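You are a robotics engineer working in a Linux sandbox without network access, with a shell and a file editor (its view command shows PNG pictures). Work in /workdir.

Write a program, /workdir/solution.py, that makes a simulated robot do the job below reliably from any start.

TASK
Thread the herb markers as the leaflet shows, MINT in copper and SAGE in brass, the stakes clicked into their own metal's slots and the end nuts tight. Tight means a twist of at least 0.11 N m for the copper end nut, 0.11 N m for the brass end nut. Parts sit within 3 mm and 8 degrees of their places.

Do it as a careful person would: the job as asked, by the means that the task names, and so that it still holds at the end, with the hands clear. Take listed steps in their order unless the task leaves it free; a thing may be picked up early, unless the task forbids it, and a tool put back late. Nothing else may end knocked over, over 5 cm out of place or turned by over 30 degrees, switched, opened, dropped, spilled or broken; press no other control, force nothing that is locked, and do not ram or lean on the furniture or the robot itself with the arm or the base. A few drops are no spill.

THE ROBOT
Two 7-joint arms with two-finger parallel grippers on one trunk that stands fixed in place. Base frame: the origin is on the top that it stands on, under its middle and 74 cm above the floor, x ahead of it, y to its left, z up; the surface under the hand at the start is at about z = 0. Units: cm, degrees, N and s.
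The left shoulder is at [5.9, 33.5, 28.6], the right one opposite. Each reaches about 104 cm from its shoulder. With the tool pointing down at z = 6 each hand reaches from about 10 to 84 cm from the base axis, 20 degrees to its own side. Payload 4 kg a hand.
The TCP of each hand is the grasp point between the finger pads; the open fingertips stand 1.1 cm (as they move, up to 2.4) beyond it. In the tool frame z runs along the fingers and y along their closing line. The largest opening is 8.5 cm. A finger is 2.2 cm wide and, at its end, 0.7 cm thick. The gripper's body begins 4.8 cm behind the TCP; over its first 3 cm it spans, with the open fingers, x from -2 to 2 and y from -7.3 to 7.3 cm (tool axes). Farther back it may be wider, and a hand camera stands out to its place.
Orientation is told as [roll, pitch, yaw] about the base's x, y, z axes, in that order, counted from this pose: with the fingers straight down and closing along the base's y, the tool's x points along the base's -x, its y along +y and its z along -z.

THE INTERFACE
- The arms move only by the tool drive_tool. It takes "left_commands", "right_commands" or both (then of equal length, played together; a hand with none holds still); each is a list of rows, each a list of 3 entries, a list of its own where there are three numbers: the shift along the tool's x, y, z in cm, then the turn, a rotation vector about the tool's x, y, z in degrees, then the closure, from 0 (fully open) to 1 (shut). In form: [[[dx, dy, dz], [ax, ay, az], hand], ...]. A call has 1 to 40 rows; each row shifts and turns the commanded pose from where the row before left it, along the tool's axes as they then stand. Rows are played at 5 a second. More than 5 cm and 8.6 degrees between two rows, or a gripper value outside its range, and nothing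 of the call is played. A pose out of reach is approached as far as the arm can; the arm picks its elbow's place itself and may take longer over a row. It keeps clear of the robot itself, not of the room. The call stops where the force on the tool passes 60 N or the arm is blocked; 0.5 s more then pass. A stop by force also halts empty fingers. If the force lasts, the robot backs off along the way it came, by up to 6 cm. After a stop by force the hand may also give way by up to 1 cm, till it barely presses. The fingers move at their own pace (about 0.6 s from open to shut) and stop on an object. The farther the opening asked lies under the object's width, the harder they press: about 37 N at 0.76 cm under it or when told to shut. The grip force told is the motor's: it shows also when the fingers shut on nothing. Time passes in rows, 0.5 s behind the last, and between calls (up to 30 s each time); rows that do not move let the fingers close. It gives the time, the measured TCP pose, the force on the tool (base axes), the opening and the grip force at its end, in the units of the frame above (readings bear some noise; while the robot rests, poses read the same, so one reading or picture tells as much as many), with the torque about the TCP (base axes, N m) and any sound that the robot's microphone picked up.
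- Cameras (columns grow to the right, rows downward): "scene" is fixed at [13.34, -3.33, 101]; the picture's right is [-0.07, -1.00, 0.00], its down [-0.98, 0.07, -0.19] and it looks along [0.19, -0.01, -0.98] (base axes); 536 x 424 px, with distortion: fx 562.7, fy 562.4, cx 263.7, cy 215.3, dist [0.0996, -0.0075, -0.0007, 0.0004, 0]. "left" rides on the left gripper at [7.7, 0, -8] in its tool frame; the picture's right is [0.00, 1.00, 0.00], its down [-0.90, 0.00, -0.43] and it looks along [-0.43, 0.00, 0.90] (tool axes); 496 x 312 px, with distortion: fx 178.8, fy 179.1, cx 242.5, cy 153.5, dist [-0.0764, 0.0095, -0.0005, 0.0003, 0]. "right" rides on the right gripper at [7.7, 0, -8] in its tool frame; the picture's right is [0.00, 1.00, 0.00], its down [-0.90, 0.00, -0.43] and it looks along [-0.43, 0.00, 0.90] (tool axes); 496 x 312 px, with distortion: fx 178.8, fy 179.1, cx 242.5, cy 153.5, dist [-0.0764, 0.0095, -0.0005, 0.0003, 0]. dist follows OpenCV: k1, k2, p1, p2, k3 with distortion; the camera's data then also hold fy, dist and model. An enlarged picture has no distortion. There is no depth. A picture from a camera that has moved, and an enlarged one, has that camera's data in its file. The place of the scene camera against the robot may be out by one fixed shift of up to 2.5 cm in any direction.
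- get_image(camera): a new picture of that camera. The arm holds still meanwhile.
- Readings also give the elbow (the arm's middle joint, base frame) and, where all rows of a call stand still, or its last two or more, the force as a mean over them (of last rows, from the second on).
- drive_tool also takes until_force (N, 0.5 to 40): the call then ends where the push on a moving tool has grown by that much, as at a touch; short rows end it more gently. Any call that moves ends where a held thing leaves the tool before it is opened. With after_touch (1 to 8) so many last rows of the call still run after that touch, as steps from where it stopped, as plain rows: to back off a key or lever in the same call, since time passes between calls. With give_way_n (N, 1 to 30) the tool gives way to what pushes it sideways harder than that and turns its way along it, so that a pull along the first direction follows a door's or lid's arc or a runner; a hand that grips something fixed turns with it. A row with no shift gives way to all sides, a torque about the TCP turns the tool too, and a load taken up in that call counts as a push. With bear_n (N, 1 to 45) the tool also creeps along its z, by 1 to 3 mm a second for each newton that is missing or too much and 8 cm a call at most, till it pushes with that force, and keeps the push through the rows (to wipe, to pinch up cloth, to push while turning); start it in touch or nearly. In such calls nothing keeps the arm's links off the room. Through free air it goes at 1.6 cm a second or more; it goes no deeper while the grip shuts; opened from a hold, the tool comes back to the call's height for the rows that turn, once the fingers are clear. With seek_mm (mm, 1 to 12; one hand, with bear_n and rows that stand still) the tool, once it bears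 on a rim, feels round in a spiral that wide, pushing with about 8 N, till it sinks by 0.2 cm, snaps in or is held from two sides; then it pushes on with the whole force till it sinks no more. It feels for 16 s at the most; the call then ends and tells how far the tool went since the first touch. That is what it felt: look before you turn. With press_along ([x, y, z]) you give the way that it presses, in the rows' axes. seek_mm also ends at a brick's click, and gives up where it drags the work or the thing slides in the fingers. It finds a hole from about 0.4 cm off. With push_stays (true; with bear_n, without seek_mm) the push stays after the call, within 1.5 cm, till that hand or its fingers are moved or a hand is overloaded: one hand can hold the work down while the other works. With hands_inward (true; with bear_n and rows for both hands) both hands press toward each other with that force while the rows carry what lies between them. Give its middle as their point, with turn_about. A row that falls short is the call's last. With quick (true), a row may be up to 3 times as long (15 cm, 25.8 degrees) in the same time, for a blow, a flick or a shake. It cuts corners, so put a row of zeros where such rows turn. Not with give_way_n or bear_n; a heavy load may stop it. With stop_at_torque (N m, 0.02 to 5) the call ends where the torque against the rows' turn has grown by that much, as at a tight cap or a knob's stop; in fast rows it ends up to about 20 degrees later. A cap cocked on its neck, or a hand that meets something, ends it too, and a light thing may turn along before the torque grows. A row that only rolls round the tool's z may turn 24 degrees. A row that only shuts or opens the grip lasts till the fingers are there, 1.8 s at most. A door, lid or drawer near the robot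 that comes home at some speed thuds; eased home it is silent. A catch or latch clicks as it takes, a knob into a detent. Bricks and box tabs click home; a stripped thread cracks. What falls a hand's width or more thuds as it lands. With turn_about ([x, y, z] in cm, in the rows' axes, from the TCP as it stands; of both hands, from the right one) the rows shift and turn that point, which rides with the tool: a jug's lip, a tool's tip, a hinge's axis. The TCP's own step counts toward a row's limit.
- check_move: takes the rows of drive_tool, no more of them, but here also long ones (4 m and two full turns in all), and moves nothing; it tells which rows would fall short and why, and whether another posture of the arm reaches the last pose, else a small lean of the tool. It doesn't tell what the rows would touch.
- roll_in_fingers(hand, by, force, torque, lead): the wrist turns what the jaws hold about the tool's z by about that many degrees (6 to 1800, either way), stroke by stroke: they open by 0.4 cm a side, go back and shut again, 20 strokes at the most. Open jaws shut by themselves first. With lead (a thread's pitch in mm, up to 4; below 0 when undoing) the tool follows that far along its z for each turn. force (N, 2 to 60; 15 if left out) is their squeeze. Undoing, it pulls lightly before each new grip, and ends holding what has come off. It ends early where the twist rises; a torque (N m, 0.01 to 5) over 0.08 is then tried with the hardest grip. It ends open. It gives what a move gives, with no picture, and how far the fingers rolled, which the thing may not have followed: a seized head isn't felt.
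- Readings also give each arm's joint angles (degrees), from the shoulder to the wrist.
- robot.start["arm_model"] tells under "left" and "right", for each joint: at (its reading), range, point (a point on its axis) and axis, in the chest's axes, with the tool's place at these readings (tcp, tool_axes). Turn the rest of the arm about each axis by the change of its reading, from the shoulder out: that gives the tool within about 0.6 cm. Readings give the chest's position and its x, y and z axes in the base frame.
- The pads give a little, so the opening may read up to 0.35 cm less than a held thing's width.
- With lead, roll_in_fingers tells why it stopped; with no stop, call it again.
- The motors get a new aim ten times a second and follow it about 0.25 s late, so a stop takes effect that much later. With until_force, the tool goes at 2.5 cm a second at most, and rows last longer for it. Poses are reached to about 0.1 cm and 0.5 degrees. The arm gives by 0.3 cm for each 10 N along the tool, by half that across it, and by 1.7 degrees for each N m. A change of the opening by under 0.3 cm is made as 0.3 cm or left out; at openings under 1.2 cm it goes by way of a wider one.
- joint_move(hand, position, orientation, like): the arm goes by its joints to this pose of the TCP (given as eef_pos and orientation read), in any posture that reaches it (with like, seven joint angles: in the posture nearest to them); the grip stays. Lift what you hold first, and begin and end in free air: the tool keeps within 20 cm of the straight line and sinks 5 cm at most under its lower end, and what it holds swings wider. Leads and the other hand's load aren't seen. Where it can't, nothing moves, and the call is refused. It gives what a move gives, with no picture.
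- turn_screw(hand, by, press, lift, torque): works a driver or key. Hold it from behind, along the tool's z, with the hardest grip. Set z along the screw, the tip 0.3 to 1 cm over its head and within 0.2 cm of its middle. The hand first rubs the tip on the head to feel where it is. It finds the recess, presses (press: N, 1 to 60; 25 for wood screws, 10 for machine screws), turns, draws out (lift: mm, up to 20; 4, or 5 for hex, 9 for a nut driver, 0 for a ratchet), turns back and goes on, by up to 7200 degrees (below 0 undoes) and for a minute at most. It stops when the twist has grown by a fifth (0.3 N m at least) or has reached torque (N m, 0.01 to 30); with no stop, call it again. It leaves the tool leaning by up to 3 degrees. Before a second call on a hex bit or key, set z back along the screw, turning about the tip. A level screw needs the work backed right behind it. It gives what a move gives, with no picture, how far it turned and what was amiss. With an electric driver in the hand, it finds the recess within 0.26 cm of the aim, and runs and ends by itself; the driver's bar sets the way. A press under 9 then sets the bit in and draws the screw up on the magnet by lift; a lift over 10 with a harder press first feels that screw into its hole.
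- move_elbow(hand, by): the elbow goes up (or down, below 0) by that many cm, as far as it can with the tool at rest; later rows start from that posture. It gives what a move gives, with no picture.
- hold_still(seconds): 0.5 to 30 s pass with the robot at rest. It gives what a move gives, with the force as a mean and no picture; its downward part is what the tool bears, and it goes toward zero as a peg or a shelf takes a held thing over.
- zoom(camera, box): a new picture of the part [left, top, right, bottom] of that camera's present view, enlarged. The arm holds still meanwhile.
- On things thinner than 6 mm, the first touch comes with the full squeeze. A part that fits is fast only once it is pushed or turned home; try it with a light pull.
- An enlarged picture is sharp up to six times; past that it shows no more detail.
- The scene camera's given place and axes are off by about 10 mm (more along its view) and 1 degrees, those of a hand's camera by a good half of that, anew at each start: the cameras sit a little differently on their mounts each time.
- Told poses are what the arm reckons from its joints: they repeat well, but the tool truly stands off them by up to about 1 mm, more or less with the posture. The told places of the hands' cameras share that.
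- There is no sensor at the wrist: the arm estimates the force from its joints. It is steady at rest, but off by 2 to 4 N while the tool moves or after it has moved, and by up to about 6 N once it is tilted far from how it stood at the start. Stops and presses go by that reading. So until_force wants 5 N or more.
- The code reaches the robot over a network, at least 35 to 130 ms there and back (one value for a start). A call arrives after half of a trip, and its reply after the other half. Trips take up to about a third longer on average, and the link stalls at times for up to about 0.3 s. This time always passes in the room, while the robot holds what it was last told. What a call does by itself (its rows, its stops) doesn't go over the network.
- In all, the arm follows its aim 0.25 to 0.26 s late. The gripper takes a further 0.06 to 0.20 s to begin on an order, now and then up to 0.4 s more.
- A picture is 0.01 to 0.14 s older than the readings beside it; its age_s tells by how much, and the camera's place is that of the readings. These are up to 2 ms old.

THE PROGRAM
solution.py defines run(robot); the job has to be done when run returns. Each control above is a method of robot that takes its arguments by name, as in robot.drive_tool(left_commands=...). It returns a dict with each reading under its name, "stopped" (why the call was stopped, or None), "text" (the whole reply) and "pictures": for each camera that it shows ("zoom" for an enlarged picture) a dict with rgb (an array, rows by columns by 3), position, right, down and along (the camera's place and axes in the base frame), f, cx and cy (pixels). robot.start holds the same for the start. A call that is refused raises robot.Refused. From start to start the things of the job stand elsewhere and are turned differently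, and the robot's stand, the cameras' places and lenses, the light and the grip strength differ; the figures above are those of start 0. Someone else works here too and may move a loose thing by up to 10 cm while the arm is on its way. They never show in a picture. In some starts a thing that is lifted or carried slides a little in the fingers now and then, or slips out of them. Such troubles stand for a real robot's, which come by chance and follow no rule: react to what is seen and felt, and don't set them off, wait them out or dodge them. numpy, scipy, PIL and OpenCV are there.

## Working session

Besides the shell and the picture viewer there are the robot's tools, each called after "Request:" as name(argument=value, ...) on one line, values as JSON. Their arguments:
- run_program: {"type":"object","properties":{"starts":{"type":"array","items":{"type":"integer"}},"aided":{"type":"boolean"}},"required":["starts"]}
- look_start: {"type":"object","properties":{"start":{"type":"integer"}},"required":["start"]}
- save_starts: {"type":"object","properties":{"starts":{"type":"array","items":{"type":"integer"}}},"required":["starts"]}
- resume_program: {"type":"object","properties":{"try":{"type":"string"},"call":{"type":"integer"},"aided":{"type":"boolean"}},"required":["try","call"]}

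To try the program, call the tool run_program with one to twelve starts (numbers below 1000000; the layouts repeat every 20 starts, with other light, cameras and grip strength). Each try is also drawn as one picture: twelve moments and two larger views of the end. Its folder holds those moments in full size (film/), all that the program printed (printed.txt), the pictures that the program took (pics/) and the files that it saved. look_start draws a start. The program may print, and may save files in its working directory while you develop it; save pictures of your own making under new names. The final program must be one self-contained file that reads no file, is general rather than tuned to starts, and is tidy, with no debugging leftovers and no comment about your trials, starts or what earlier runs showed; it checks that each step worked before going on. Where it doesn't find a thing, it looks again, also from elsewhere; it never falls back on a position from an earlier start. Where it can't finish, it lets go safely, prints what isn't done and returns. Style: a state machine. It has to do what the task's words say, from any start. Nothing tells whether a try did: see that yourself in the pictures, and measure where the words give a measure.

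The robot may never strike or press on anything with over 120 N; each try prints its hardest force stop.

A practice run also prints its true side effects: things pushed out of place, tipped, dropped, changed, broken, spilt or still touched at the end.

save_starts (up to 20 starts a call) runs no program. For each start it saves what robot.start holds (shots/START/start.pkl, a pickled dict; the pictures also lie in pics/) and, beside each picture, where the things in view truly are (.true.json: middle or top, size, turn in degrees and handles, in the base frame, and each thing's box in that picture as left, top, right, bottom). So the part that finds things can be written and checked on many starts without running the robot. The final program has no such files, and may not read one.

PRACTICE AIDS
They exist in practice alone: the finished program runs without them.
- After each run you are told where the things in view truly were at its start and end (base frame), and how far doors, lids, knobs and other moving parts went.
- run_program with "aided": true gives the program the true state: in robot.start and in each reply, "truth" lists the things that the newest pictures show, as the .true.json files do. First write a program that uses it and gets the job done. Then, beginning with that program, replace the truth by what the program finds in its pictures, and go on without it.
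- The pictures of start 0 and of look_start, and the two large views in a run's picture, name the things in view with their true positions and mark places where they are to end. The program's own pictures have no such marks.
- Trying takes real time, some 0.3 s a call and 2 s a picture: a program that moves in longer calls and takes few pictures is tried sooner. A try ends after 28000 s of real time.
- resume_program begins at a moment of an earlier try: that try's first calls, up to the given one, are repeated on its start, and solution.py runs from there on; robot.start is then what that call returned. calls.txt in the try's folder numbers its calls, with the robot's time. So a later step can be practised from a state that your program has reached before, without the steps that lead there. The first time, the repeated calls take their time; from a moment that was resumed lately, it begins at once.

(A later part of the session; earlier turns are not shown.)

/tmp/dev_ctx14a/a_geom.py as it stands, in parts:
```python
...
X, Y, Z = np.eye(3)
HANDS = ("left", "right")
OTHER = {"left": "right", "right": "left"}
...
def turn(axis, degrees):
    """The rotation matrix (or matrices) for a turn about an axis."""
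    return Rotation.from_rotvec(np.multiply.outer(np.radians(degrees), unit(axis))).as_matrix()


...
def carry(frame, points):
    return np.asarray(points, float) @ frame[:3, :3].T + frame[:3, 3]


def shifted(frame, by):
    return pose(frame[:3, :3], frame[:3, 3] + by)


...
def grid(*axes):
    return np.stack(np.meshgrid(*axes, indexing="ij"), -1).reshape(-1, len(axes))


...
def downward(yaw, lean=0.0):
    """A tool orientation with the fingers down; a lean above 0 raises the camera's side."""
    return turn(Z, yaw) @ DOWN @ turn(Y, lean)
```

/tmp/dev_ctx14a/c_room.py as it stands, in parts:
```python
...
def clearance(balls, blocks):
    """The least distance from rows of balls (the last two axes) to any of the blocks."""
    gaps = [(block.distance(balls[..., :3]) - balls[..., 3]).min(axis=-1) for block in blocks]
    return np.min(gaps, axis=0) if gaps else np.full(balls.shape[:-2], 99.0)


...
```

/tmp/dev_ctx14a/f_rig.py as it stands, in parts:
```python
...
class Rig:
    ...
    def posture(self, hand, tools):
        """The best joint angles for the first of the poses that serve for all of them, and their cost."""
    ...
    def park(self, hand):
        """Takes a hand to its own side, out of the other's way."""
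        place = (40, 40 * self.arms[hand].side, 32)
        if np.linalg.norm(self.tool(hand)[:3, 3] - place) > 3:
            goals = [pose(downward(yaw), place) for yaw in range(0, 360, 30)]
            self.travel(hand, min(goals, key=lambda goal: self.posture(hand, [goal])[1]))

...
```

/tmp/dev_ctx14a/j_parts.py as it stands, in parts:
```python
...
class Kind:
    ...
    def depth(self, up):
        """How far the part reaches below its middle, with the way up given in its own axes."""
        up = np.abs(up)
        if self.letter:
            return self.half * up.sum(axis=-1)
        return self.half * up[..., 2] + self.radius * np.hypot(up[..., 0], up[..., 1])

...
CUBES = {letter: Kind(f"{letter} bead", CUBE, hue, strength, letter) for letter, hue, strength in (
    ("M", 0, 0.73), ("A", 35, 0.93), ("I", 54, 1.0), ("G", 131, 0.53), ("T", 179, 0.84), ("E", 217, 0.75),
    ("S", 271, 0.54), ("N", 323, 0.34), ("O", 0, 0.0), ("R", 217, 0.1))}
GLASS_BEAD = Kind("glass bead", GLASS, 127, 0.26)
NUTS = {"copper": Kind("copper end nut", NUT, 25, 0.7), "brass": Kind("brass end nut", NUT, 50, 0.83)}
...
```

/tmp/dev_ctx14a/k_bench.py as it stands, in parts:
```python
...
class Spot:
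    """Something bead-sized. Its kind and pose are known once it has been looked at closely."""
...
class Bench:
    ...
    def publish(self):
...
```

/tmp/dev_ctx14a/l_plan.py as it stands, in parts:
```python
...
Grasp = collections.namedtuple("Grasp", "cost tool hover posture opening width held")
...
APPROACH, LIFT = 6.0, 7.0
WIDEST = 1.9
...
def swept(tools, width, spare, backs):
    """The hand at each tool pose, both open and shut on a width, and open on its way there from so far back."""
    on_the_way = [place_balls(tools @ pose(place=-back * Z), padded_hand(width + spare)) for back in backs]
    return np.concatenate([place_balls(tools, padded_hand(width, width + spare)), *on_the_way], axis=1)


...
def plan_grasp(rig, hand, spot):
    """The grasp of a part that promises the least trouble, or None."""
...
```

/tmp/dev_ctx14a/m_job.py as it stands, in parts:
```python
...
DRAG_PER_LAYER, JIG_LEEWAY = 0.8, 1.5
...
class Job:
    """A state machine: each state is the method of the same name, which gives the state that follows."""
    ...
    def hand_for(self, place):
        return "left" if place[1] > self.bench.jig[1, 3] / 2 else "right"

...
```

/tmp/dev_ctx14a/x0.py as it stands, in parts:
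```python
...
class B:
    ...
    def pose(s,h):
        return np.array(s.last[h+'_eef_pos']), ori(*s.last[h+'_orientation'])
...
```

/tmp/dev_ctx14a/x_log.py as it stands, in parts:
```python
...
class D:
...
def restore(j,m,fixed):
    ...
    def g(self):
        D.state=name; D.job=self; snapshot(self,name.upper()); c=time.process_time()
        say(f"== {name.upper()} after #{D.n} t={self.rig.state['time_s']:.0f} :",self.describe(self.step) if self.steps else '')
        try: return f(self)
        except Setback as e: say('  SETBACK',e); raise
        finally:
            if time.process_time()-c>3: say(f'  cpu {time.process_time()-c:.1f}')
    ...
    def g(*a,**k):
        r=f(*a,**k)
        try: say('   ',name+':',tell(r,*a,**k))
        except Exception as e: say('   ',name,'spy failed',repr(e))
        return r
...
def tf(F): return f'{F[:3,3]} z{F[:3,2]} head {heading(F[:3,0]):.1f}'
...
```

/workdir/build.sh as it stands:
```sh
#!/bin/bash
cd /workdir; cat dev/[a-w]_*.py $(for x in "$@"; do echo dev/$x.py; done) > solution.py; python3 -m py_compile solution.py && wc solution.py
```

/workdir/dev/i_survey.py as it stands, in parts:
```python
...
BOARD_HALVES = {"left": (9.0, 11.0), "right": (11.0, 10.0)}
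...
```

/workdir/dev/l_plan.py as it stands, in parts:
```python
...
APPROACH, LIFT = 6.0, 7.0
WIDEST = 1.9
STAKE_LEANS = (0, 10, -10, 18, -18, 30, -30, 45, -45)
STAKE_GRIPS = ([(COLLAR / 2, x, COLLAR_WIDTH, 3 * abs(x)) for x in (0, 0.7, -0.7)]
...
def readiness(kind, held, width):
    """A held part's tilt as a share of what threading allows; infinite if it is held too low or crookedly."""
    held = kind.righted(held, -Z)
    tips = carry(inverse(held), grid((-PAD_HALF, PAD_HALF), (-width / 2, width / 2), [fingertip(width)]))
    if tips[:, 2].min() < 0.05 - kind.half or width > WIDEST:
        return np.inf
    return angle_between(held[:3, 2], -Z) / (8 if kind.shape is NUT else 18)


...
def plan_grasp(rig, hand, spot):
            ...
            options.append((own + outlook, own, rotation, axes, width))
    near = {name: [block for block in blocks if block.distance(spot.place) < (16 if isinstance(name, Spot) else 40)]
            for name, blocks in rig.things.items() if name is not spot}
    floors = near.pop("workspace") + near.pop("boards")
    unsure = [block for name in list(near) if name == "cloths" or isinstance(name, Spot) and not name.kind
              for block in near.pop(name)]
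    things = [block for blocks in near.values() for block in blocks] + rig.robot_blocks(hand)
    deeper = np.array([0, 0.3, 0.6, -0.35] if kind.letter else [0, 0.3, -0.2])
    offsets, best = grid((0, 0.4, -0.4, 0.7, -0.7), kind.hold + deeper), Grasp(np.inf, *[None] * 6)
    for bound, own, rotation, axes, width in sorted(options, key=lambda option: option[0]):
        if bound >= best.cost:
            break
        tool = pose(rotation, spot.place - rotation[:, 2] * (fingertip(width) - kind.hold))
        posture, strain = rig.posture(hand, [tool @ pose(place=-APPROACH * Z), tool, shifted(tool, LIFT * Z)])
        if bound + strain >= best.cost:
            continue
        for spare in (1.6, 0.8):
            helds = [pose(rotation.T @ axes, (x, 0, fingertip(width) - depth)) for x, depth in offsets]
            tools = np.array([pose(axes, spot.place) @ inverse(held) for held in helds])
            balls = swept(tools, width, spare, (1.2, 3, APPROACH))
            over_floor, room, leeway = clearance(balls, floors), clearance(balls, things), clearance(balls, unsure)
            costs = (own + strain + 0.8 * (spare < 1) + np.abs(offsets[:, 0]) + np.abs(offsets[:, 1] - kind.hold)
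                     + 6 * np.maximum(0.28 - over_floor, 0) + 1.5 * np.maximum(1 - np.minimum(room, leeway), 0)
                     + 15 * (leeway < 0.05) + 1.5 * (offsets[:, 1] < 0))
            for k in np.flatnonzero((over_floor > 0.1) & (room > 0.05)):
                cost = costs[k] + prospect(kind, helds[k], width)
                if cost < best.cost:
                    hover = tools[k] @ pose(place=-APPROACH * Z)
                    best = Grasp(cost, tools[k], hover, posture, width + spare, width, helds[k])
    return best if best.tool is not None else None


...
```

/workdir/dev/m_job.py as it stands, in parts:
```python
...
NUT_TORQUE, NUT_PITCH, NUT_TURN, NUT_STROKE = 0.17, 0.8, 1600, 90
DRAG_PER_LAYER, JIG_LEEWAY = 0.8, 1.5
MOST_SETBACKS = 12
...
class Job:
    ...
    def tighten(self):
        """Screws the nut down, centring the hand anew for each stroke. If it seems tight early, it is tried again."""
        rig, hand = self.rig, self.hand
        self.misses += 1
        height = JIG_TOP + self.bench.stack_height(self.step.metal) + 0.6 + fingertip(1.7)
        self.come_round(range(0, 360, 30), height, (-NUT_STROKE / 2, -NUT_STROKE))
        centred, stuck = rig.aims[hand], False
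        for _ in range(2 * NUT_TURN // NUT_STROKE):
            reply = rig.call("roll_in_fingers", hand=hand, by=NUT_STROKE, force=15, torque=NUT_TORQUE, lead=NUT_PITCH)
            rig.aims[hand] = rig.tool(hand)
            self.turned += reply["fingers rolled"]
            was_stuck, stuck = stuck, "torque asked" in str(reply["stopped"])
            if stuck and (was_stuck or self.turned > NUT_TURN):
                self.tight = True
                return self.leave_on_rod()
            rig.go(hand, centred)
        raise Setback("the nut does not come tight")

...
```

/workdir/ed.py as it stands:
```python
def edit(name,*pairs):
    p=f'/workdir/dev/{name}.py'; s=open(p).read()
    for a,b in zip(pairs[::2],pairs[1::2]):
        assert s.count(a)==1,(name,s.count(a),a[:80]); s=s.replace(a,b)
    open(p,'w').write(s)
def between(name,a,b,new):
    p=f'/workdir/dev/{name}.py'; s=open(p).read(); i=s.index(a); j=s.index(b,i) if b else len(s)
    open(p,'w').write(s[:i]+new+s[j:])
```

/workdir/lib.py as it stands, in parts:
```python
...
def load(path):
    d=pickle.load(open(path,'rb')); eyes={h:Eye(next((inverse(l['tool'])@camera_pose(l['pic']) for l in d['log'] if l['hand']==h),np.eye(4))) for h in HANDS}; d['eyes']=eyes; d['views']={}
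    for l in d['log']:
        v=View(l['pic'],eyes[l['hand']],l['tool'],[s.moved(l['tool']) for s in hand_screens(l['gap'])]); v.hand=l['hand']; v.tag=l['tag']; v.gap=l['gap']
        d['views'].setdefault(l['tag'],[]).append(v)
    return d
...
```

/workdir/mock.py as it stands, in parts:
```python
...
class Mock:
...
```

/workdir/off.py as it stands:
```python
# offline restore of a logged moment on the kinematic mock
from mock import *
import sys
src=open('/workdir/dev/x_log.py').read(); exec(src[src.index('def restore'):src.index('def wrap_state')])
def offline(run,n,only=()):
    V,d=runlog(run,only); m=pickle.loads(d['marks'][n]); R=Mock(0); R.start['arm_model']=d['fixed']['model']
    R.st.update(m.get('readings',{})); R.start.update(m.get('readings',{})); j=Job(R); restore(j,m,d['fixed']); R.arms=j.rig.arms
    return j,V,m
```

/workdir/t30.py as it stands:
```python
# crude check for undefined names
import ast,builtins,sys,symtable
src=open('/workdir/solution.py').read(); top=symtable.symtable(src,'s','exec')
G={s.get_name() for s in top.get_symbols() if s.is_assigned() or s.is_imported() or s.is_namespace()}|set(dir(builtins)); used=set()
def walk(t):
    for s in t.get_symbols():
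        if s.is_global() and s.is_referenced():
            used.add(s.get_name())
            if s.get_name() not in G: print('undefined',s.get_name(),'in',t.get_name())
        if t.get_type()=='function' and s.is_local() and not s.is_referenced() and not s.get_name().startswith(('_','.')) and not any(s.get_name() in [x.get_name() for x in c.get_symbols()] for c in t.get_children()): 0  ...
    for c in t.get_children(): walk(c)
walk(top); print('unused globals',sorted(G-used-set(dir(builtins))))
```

```bash
cd /workdir && cat > t106.py <<'E'
# graspability of parts lying off the boards' near edges
from off import *
import sys,time
def setup(run,call):
    d=pickle.load(open(f'runs/{run}/log.pkl','rb')); call=max(k for k in d['marks'] if k<=call); m=pickle.loads(d['marks'][call]); R=Mock(0)
    R.start['arm_model']=d['fixed']['model']; R.st.update(m['readings']); R.start.update(m['readings']); j=Job(R); restore(j,m,d['fixed'])
    for h in HANDS: j.rig.park(h)
    j.bench.spots=[]; j.bench.publish(); return j
def test(j,kind,rot,p):
    b=j.bench; s=Spot(p,np.zeros(2)); s.kind=kind; s.frame=pose(rot,p); b.spots=[s]; b.publish()
    hand=j.hand_for(p); return plan_grasp(j.rig,hand,s) or plan_grasp(j.rig,OTHER[hand],s)
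if __name__=='__main__':
  for run in sys.argv[1:]:
    j=setup(run,150); b=j.bench; print(run,[tf(f) for f in b.boards.values()],{h:a.shoulder for h,a in j.rig.arms.items()})
    for side,kind,rot,nm in (('right',GLASS_BEAD,np.eye(3),'glass flat'),('right',GLASS_BEAD,turn(Z,80)@turn(Y,90),'glass edge'),('right',NUTS['brass'],turn(Z,100)@turn(Y,90),'nut lying'),('left',CUBES['M'],turn(Z,20),'cube')):
        x,y=BOARD_HALVES[side]
        for gap in (.1,1.0):
            out=[]
            for yy in (-9,-4.5,0,4.5,9):
                p=carry(b.boards[side],(-x-gap-float(kind.depth(X@rot)),yy,0))*(1,1,0)+Z*kind.depth(Z@rot); g=test(j,kind,rot,p)
                out.append(f"({p[0]:.0f},{p[1]:.0f}):{'--' if g is None else round(g.cost)}")
            print(' ',nm,gap,' '.join(out),flush=True)
E
time timeout 570 python3 t106.py 039_start119 038_start76
```

```text
039_start119 ['[26.83 13.48  0.8 ] z[-0.  0.  1.] head 0.1', '[ 27.76 -35.13   0.8 ] z[ 0. -0.  1.] head -0.1'] {'left': array([ 5.99, 33.  , 28.58]), 'right': array([  5.99, -33.  ,  28.58])}
  glass flat 0.1 (16,-44):6 (16,-40):7 (16,-35):7 (16,-31):7 (16,-26):7
  glass flat 1.0 (15,-44):6 (15,-40):6 (15,-35):7 (15,-31):7 (15,-26):6
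  glass edge 0.1 (16,-44):14 (16,-40):14 (16,-35):15 (16,-31):15 (16,-26):14
  glass edge 1.0 (15,-44):13 (15,-40):13 (15,-35):14 (15,-31):14 (15,-26):14
  nut lying 0.1 (16,-44):14 (16,-40):15 (16,-35):15 (16,-31):15 (16,-26):15
  nut lying 1.0 (15,-44):14 (15,-40):15 (15,-35):15 (15,-31):14 (15,-26):14
  cube 0.1 (17,4):2 (17,9):3 (17,13):5 (17,18):8 (17,22):9
  cube 1.0 (16,4):2 (16,9):3 (16,13):5 (16,18):6 (16,22):6
038_start76 ['[21.79 28.55  0.8 ] z[ 0. -0.  1.] head 0.0', '[ 22.92 -19.37   0.8 ] z[0. 0. 1.] head 2.1'] {'left': array([ 5.99, 32.99, 28.58]), 'right': array([  5.99, -33.01,  28.58])}
  glass flat 0.1 (11,-29):-- (11,-24):8 (11,-20):8 (11,-15):7 (11,-11):5
  glass flat 1.0 (10,-29):-- (10,-24):7 (10,-20):6 (10,-15):6 (10,-11):5
  glass edge 0.1 (11,-29):-- (11,-24):15 (11,-20):15 (11,-15):15 (10,-11):14
  glass edge 1.0 (10,-29):-- (10,-24):14 (10,-20):14 (10,-15):14 (10,-11):13
  nut lying 0.1 (11,-29):-- (11,-24):15 (11,-20):15 (11,-15):14 (11,-11):14
  nut lying 1.0 (10,-29):-- (10,-24):14 (10,-20):14 (10,-15):14 (10,-11):14
  cube 0.1 (12,20):9 (12,24):17 (12,29):-- (12,33):-- (12,38):--
  cube 1.0 (11,20):8 (11,24):9 (11,29):-- (11,33):-- (11,38):--
real	5m20.638s
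user	5m17.280s
sys	0m0.115s
```

```bash
cd /workdir && cat > t107.py <<'E'
from off import *
run='039_start119'
d=pickle.load(open(f'runs/{run}/log.pkl','rb'))
for call in (153,160):
    m=pickle.loads(d['marks'][call]); R=Mock(0)
    R.start['arm_model']=d['fixed']['model']; R.st.update(m['readings']); R.start.update(m['readings']); j=Job(R); restore(j,m,d['fixed']); b=j.bench; rig=j.rig
    s=j.spot; print(m['state'],s.place,s.kind and s.kind.name,[(x.place,x.kind) for x in b.spots if np.linalg.norm(x.place-s.place)<14],[tf(f) for f in b.boards.values()])
    g=plan_grasp(rig,'right',s); print(g and (g.cost,tf(g.tool),g.held[:3,3],g.posture))
    for lean in (20,25,30,35,40,45,50,55):
      for yaw,l in ((180,-lean),(0,lean)):
        Rm=downward(yaw,l); t=pose(Rm,s.place-Rm[:,2]*2.1)
        if Rm[0,2]>0: Rm=downward(yaw,-l); t=pose(Rm,s.place-Rm[:,2]*2.1)
        p,c=rig.posture('right',[t@pose(place=-APPROACH*Z),t,shifted(t,LIFT*Z)])
        of=[]
        for x in (0,.4,.7,-.4,-.7):
            tt=t@pose(place=(-x,0,0)); of.append(float(clearance(swept(np.array([tt]),1.84,.8,(1.2,3,6)),rig.things['boards']+rig.things['workspace'])[0]))
        print('  ',lean,yaw,Rm[:,2],Rm[:,0],round(c,1),np.round(of,2))
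E
python3 t107.py
```

```text
PICK_PART [ 16.04 -31.81   0.6 ] glass bead [(array([ 16.97, -43.31,   1.7 ]), None), (array([ 16.04, -31.81,   0.6 ]), <lib.Kind object at 0x7f6e32e7ae40>)] ['[26.83 13.48  0.8 ] z[-0.  0.  1.] head 0.1', '[ 27.76 -35.13   0.8 ] z[ 0. -0.  1.] head -0.1']
None
   20 180 [-0.34  0.   -0.94] [ 0.94 -0.   -0.34] inf [-0.49 -0.23  0.05 -0.84 -1.11]
   20 0 [-0.34  0.   -0.94] [-0.94  0.    0.34] inf [-0.49 -0.84 -1.11 -0.23  0.05]
   25 180 [-0.42  0.   -0.91] [ 0.91 -0.   -0.42] inf [-0.56 -0.21  0.06 -0.77 -1.04]
   25 0 [-0.42  0.   -0.91] [-0.91  0.    0.42] inf [-0.56 -0.77 -1.04 -0.21  0.06]
   30 180 [-0.5   0.   -0.87] [ 0.87 -0.   -0.5 ] 0.7 [-0.54 -0.2   0.06 -0.87 -1.02]
   30 0 [-0.5   0.   -0.87] [-0.87  0.    0.5 ] 1.3 [-0.54 -0.87 -1.02 -0.2   0.06]
   35 180 [-0.57  0.   -0.82] [ 0.82 -0.   -0.57] 0.1 [-0.5  -0.17  0.05 -0.83 -1.07]
   35 0 [-0.57  0.   -0.82] [-0.82  0.    0.57] 0.7 [-0.5  -0.83 -1.07 -0.17  0.05]
   40 180 [-0.64  0.   -0.77] [ 0.77 -0.   -0.64] 0.1 [-0.46 -0.2  -0.01 -0.76 -0.99]
   40 0 [-0.64  0.   -0.77] [-0.77  0.    0.64] 0.7 [-0.46 -0.76 -0.99 -0.2  -0.01]
   45 180 [-0.71  0.   -0.71] [ 0.71 -0.   -0.71] 0.1 [-0.56 -0.28 -0.07 -0.84 -1.06]
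   45 0 [-0.71  0.   -0.71] [-0.71  0.    0.71] 0.7 [-0.56 -0.84 -1.06 -0.28 -0.07]
   50 180 [-0.77  0.   -0.64] [ 0.64 -0.   -0.77] 0.1 [-1.82 -1.51 -1.29 -2.13 -2.36]
   50 0 [-0.77  0.   -0.64] [-0.64  0.    0.77] 0.8 [-0.66 -0.95 -1.16 -0.36 -0.13]
   55 180 [-0.82  0.   -0.57] [ 0.57 -0.   -0.82] 0.5 [-3.1  -2.77 -2.52 -3.43 -3.67]
   55 0 [-0.82  0.   -0.57] [-0.57  0.    0.82] 1.2 [-0.67 -0.9  -1.14 -0.41 -0.19]
PICK_PART [ 16.01 -31.77   0.6 ] glass bead [(array([ 16.97, -43.31,   1.7 ]), None), (array([ 16.01, -31.77,   0.6 ]), <lib.Kind object at 0x7f6e32e7ae40>)] ['[26.83 13.48  0.8 ] z[-0.  0.  1.] head 0.1', '[ 27.89 -35.13   0.8 ] z[-0. -0.  1.] head -0.1']
(np.float64(7.845802814626191), '[ 16.46 -31.77   2.78] z[-0.5   0.   -0.87] head -0.0', array([0.7 , 0.  , 2.11]), array([-32.04,  41.54, -47.99, 133.13,  27.91,  51.9 , -40.06]))
   20 180 [-0.34  0.   -0.94] [ 0.94 -0.   -0.34] inf [-0.45 -0.07  0.17 -0.69 -0.97]
   20 0 [-0.34  0.   -0.94] [-0.94  0.    0.34] inf [-0.45 -0.69 -0.97 -0.07  0.17]
   25 180 [-0.42  0.   -0.91] [ 0.91 -0.   -0.42] inf [-0.42 -0.06  0.15 -0.75 -0.89]
   25 0 [-0.42  0.   -0.91] [-0.91  0.    0.42] inf [-0.42 -0.75 -0.89 -0.06  0.15]
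   30 180 [-0.5   0.   -0.87] [ 0.87 -0.   -0.5 ] 1.3 [-0.39 -0.04  0.11 -0.73 -0.99]
   30 0 [-0.5   0.   -0.87] [-0.87  0.    0.5 ] 0.8 [-0.39 -0.73 -0.99 -0.04  0.11]
   35 180 [-0.57  0.   -0.82] [ 0.82 -0.   -0.57] 0.6 [-0.35 -0.12  0.05 -0.67 -0.92]
   35 0 [-0.57  0.   -0.82] [-0.82  0.    0.57] 0.2 [-0.35 -0.67 -0.92 -0.12  0.05]
   40 180 [-0.64  0.   -0.77] [ 0.77 -0.   -0.64] 0.5 [-0.46 -0.2  -0.01 -0.71 -0.91]
   40 0 [-0.64  0.   -0.77] [-0.77  0.    0.64] 0.2 [-0.46 -0.71 -0.91 -0.2  -0.01]
   45 180 [-0.71  0.   -0.71] [ 0.71 -0.   -0.71] 0.5 [-0.56 -0.28 -0.07 -0.84 -1.06]
   45 0 [-0.71  0.   -0.71] [-0.71  0.    0.71] 0.2 [-0.56 -0.84 -1.06 -0.28 -0.07]
   50 180 [-0.77  0.   -0.64] [ 0.64 -0.   -0.77] 0.6 [-1.82 -1.51 -1.29 -2.13 -2.36]
   50 0 [-0.77  0.   -0.64] [-0.64  0.    0.77] 0.3 [-0.56 -0.82 -1.01 -0.3  -0.1 ]
   55 180 [-0.82  0.   -0.57] [ 0.57 -0.   -0.82] 0.9 [-3.1  -2.77 -2.52 -3.43 -3.67]
   55 0 [-0.82  0.   -0.57] [-0.57  0.    0.82] 0.7 [-0.57 -0.9  -1.14 -0.29 -0.11]
```

```bash
cd /workdir && for x in "039_start127 copper" "038_start72 copper" "037_start50 copper" "037_start50 brass" "039_start127 brass" "039_start120 copper" "039_start119 copper"; do set -- $x; echo "$x"; awk -v M="$2" '/^== /{on=($2=="TIGHTEN" && $0 ~ M" end nut")} on && /roll_in/' runs/$1/trace.txt | tail -3 | sed -E "s/\{[^}]*\}//; s/roll_in_fingers//" | cut -c1-200; done; grep -E "jig middle|red letter|purple letter" /dev/null
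```

```text
039_start127 copper
  #552 t=1142  right  -> [43.4   2.33 19.93] z[ 0. -0. -1.] yaw 120 gap 2.52 F[-0.3 -1.9  0.8] fingers rolled: 90.0 | strokes: 2
  #554 t=1153  right  -> [43.47  2.28 20.13] z[-0.    0.01 -1.  ] yaw 120 gap 2.52 F[-0.7 -0.1  0.5] fingers rolled: 90.0 | strokes: 2
  #556 t=1171  right  -> [43.43  2.32 19.93] z[-0.  0. -1.] yaw 129 gap 2.52 F[ 0.2 -1.2  0.8] fingers rolled: 63.0 | strokes: 3 | stopped: the twist at the wrist rose to the torque asked for
038_start72 copper
  #515 t=1078  right  -> [26.63  8.14 20.06] z[-0. -0. -1.] yaw 120 gap 2.52 F[-1.5  0.2 -0.8] fingers rolled: 90.0 | strokes: 2
  #517 t=1088  right  -> [26.61  8.15 20.06] z[ 0.  0. -1.] yaw 120 gap 2.52 F[-1.  -0.3 -1.1] fingers rolled: 90.0 | strokes: 2
  #519 t=1103  right  -> [26.69  8.17 20.09] z[ 0.  0. -1.] yaw -162 gap 2.52 F[-0.5  0.2  0. ] fingers rolled: 2.0 | strokes: 2 | stopped: the twist at the wrist rose to the torque asked for
037_start50 copper
  #476 t=1030  right  -> [34.07 -0.66 19.92] z[ 0.  0. -1.] yaw 120 gap 2.52 F[0.5 0.9 0.9] fingers rolled: 90.0 | strokes: 2
  #478 t=1041  right  -> [34.06 -0.64 20.11] z[ 0. -0. -1.] yaw 120 gap 2.52 F[-1.4  0.6  1.6] fingers rolled: 90.0 | strokes: 2
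  #480 t=1058  right  -> [34.05 -0.63 19.96] z[-0.  0. -1.] yaw 120 gap 2.52 F[-0.4  0.1  1.4] fingers rolled: 63.0 | strokes: 3 | stopped: the twist at the wrist rose to the torque asked for
037_start50 brass
  #588 t=1408  right  -> [25.14 -1.89 19.96] z[-0.  0. -1.] yaw 120 gap 2.52 F[-0.2 -0.7  0.8] fingers rolled: 90.0 | strokes: 2
  #590 t=1435  right  -> [25.09 -1.68 19.95] z[ 0. -0. -1.] yaw 95 gap 2.48 F[-0.4  0.4  0.9] fingers rolled: 90.0 | strokes: 4
  #592 t=1456  right  -> [25.15 -1.81 19.93] z[-0.  0. -1.] yaw 164 gap 2.52 F[0.3 0.7 1.1] fingers rolled: 77.0 | strokes: 2 | stopped: the twist at the wrist rose to the torque asked for
039_start127 brass
  #626 t=1447  right  -> [35.2  -1.42 19.97] z[ 0. -0. -1.] yaw 120 gap 2.52 F[ 0.8 -1.6 -0.4] fingers rolled: 90.0 | strokes: 2
  #628 t=1458  right  -> [35.22 -1.4  19.91] z[ 0.   -0.01 -1.  ] yaw 120 gap 2.48 F[-0.3  0.  -0.2] fingers rolled: 90.0 | strokes: 2
  #630 t=1473  right  -> [35.24 -1.37 20.08] z[-0.  0. -1.] yaw -156 gap 2.52 F[-0.2 -1.2 -1. ] fingers rolled: 2.0 | strokes: 2 | stopped: the twist at the wrist rose to the torque asked for
039_start120 copper
  #461 t=976  right  -> [34.21 -6.3  19.94] z[-0.  0. -1.] yaw 120 gap 2.52 F[-0.2 -0.3 -0.4] fingers rolled: 90.0 | strokes: 2
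  #463 t=988  right  -> [34.2  -6.29 19.93] z[-0.01 -0.   -1.  ] yaw 120 gap 2.52 F[-1.3  0.4  0. ] fingers rolled: 90.0 | strokes: 2
  #465 t=1007  right  -> [34.23 -6.33 20.01] z[ 0.01  0.   -1.  ] yaw 164 gap 2.52 F[-0.5  0.4  1. ] fingers rolled: 73.0 | strokes: 3 | stopped: the twist at the wrist rose to the torque asked for
039_start119 copper
  #557 t=1200  right  -> [ 23.89 -12.53  19.89] z[ 0.  0. -1.] yaw 120 gap 2.48 F[ 1.3 -1.7  0.2] fingers rolled: 90.0 | strokes: 2
  #559 t=1211  right  -> [ 23.9  -12.53  20.04] z[ 0. -0. -1.] yaw 120 gap 2.48 F[ 0.5 -1.8 -0.4] fingers rolled: 90.0 | strokes: 2
  #561 t=1228  right  -> [ 23.9  -12.56  20.08] z[-0.  0. -1.] yaw 119 gap 2.48 F[ 2.4 -1.3  1.6] fingers rolled: 63.0 | strokes: 3 | stopped: the twist at the wrist rose to the torque asked for
```

```bash
cd /workdir && (timeout 500 python3 t95.py 039_start119 150 6 1 leaflet jigside jigend ledge rail > /tmp/before.txt; cat /tmp/before.txt)
```

```text
leaflet front [42.5  -1.75  0.  ] jig [ 28.4  -11.96   7.4 ] z[ 0. -0.  1.] head -173.7
leaflet 2 / 6 cu:10 gl:14 Ml:9 cu:-- gl:-- Ml:14 125s
jigside 0 / 6 cl:25 gl:14 Ml:8 cl:27 gl:14 Ml:10 49s
jigend 2 / 6 cl:25 gu:-- Ml:25 cl:14 gl:-- Ml:10 150s
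ledge 1 / 6 cu:-- gu:8 Ml:28 cl:25 gl:25 Mu:21 161s
```

```bash
cd /workdir && python3 - <<'E'
from ed import *
edit('l_plan',
'''    offsets, best = grid((0, 0.4, -0.4, 0.7, -0.7), kind.hold + deeper), Grasp(np.inf, *[None] * 6)
''','''    offsets, best = grid((0, 0.4, -0.4, 0.7, -0.7, 1, -1), kind.hold + deeper), Grasp(np.inf, *[None] * 6)
''',
'''                     + 15 * (leeway < 0.05) + 1.5 * (offsets[:, 1] < 0))
            for k in np.flatnonzero((over_floor > 0.1) & (room > 0.05)):
''','''                     + 15 * (leeway < 0.05) + 1.5 * (offsets[:, 1] < 0) + 10 * (np.abs(offsets[:, 0]) > OFF_CENTRE)
                     + 10 * (np.minimum(over_floor - 0.05, room) < 0.05))
            for k in np.flatnonzero((over_floor > 0) & (room > -0.1)):
''',
'WIDEST = 1.9\n','WIDEST, OFF_CENTRE = 1.9, 0.9\n',
'''    if tips[:, 2].min() < 0.05 - kind.half or width > WIDEST:''','''    if tips[:, 2].min() < 0.05 - kind.half or width > WIDEST or abs(held[0, 3]) > OFF_CENTRE:''',
'''infinite if it is held too low or crookedly."""''','''infinite if it is held badly in another way."""''')
edit('m_job','DRAG_PER_LAYER, JIG_LEEWAY = 0.8, 1.5','DRAG_PER_LAYER, JIG_LEEWAY = 1.0, 1.5')
E
(timeout 560 python3 t95.py 039_start119 150 6 1 leaflet jigside jigend ledge)
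```

```text
leaflet front [42.5  -1.75  0.  ] jig [ 28.4  -11.96   7.4 ] z[ 0. -0.  1.] head -173.7
leaflet 0 / 6 cu:13 gl:14 Ml:9 cu:13 gl:36 Ml:14 64s
jigside 0 / 6 cl:25 gl:14 Ml:8 cl:27 gl:14 Ml:10 43s
jigend 1 / 6 cl:24 gu:-- Ml:25 cl:14 gl:27 Ml:30 163s
ledge 0 / 6 cu:19 gu:8 Ml:28 cl:25 gl:37 Mu:21 178s
```

```bash
cd /workdir && ./build.sh && awk 'length>120' solution.py; python3 t30.py; cp solution.py /tmp/sol_F.py
./build.sh x_log
```

```text
  2518  15488 127218 solution.py
unused globals ['Step', '_', 'pattern', 'run']
  2635  16151 136170 solution.py
```

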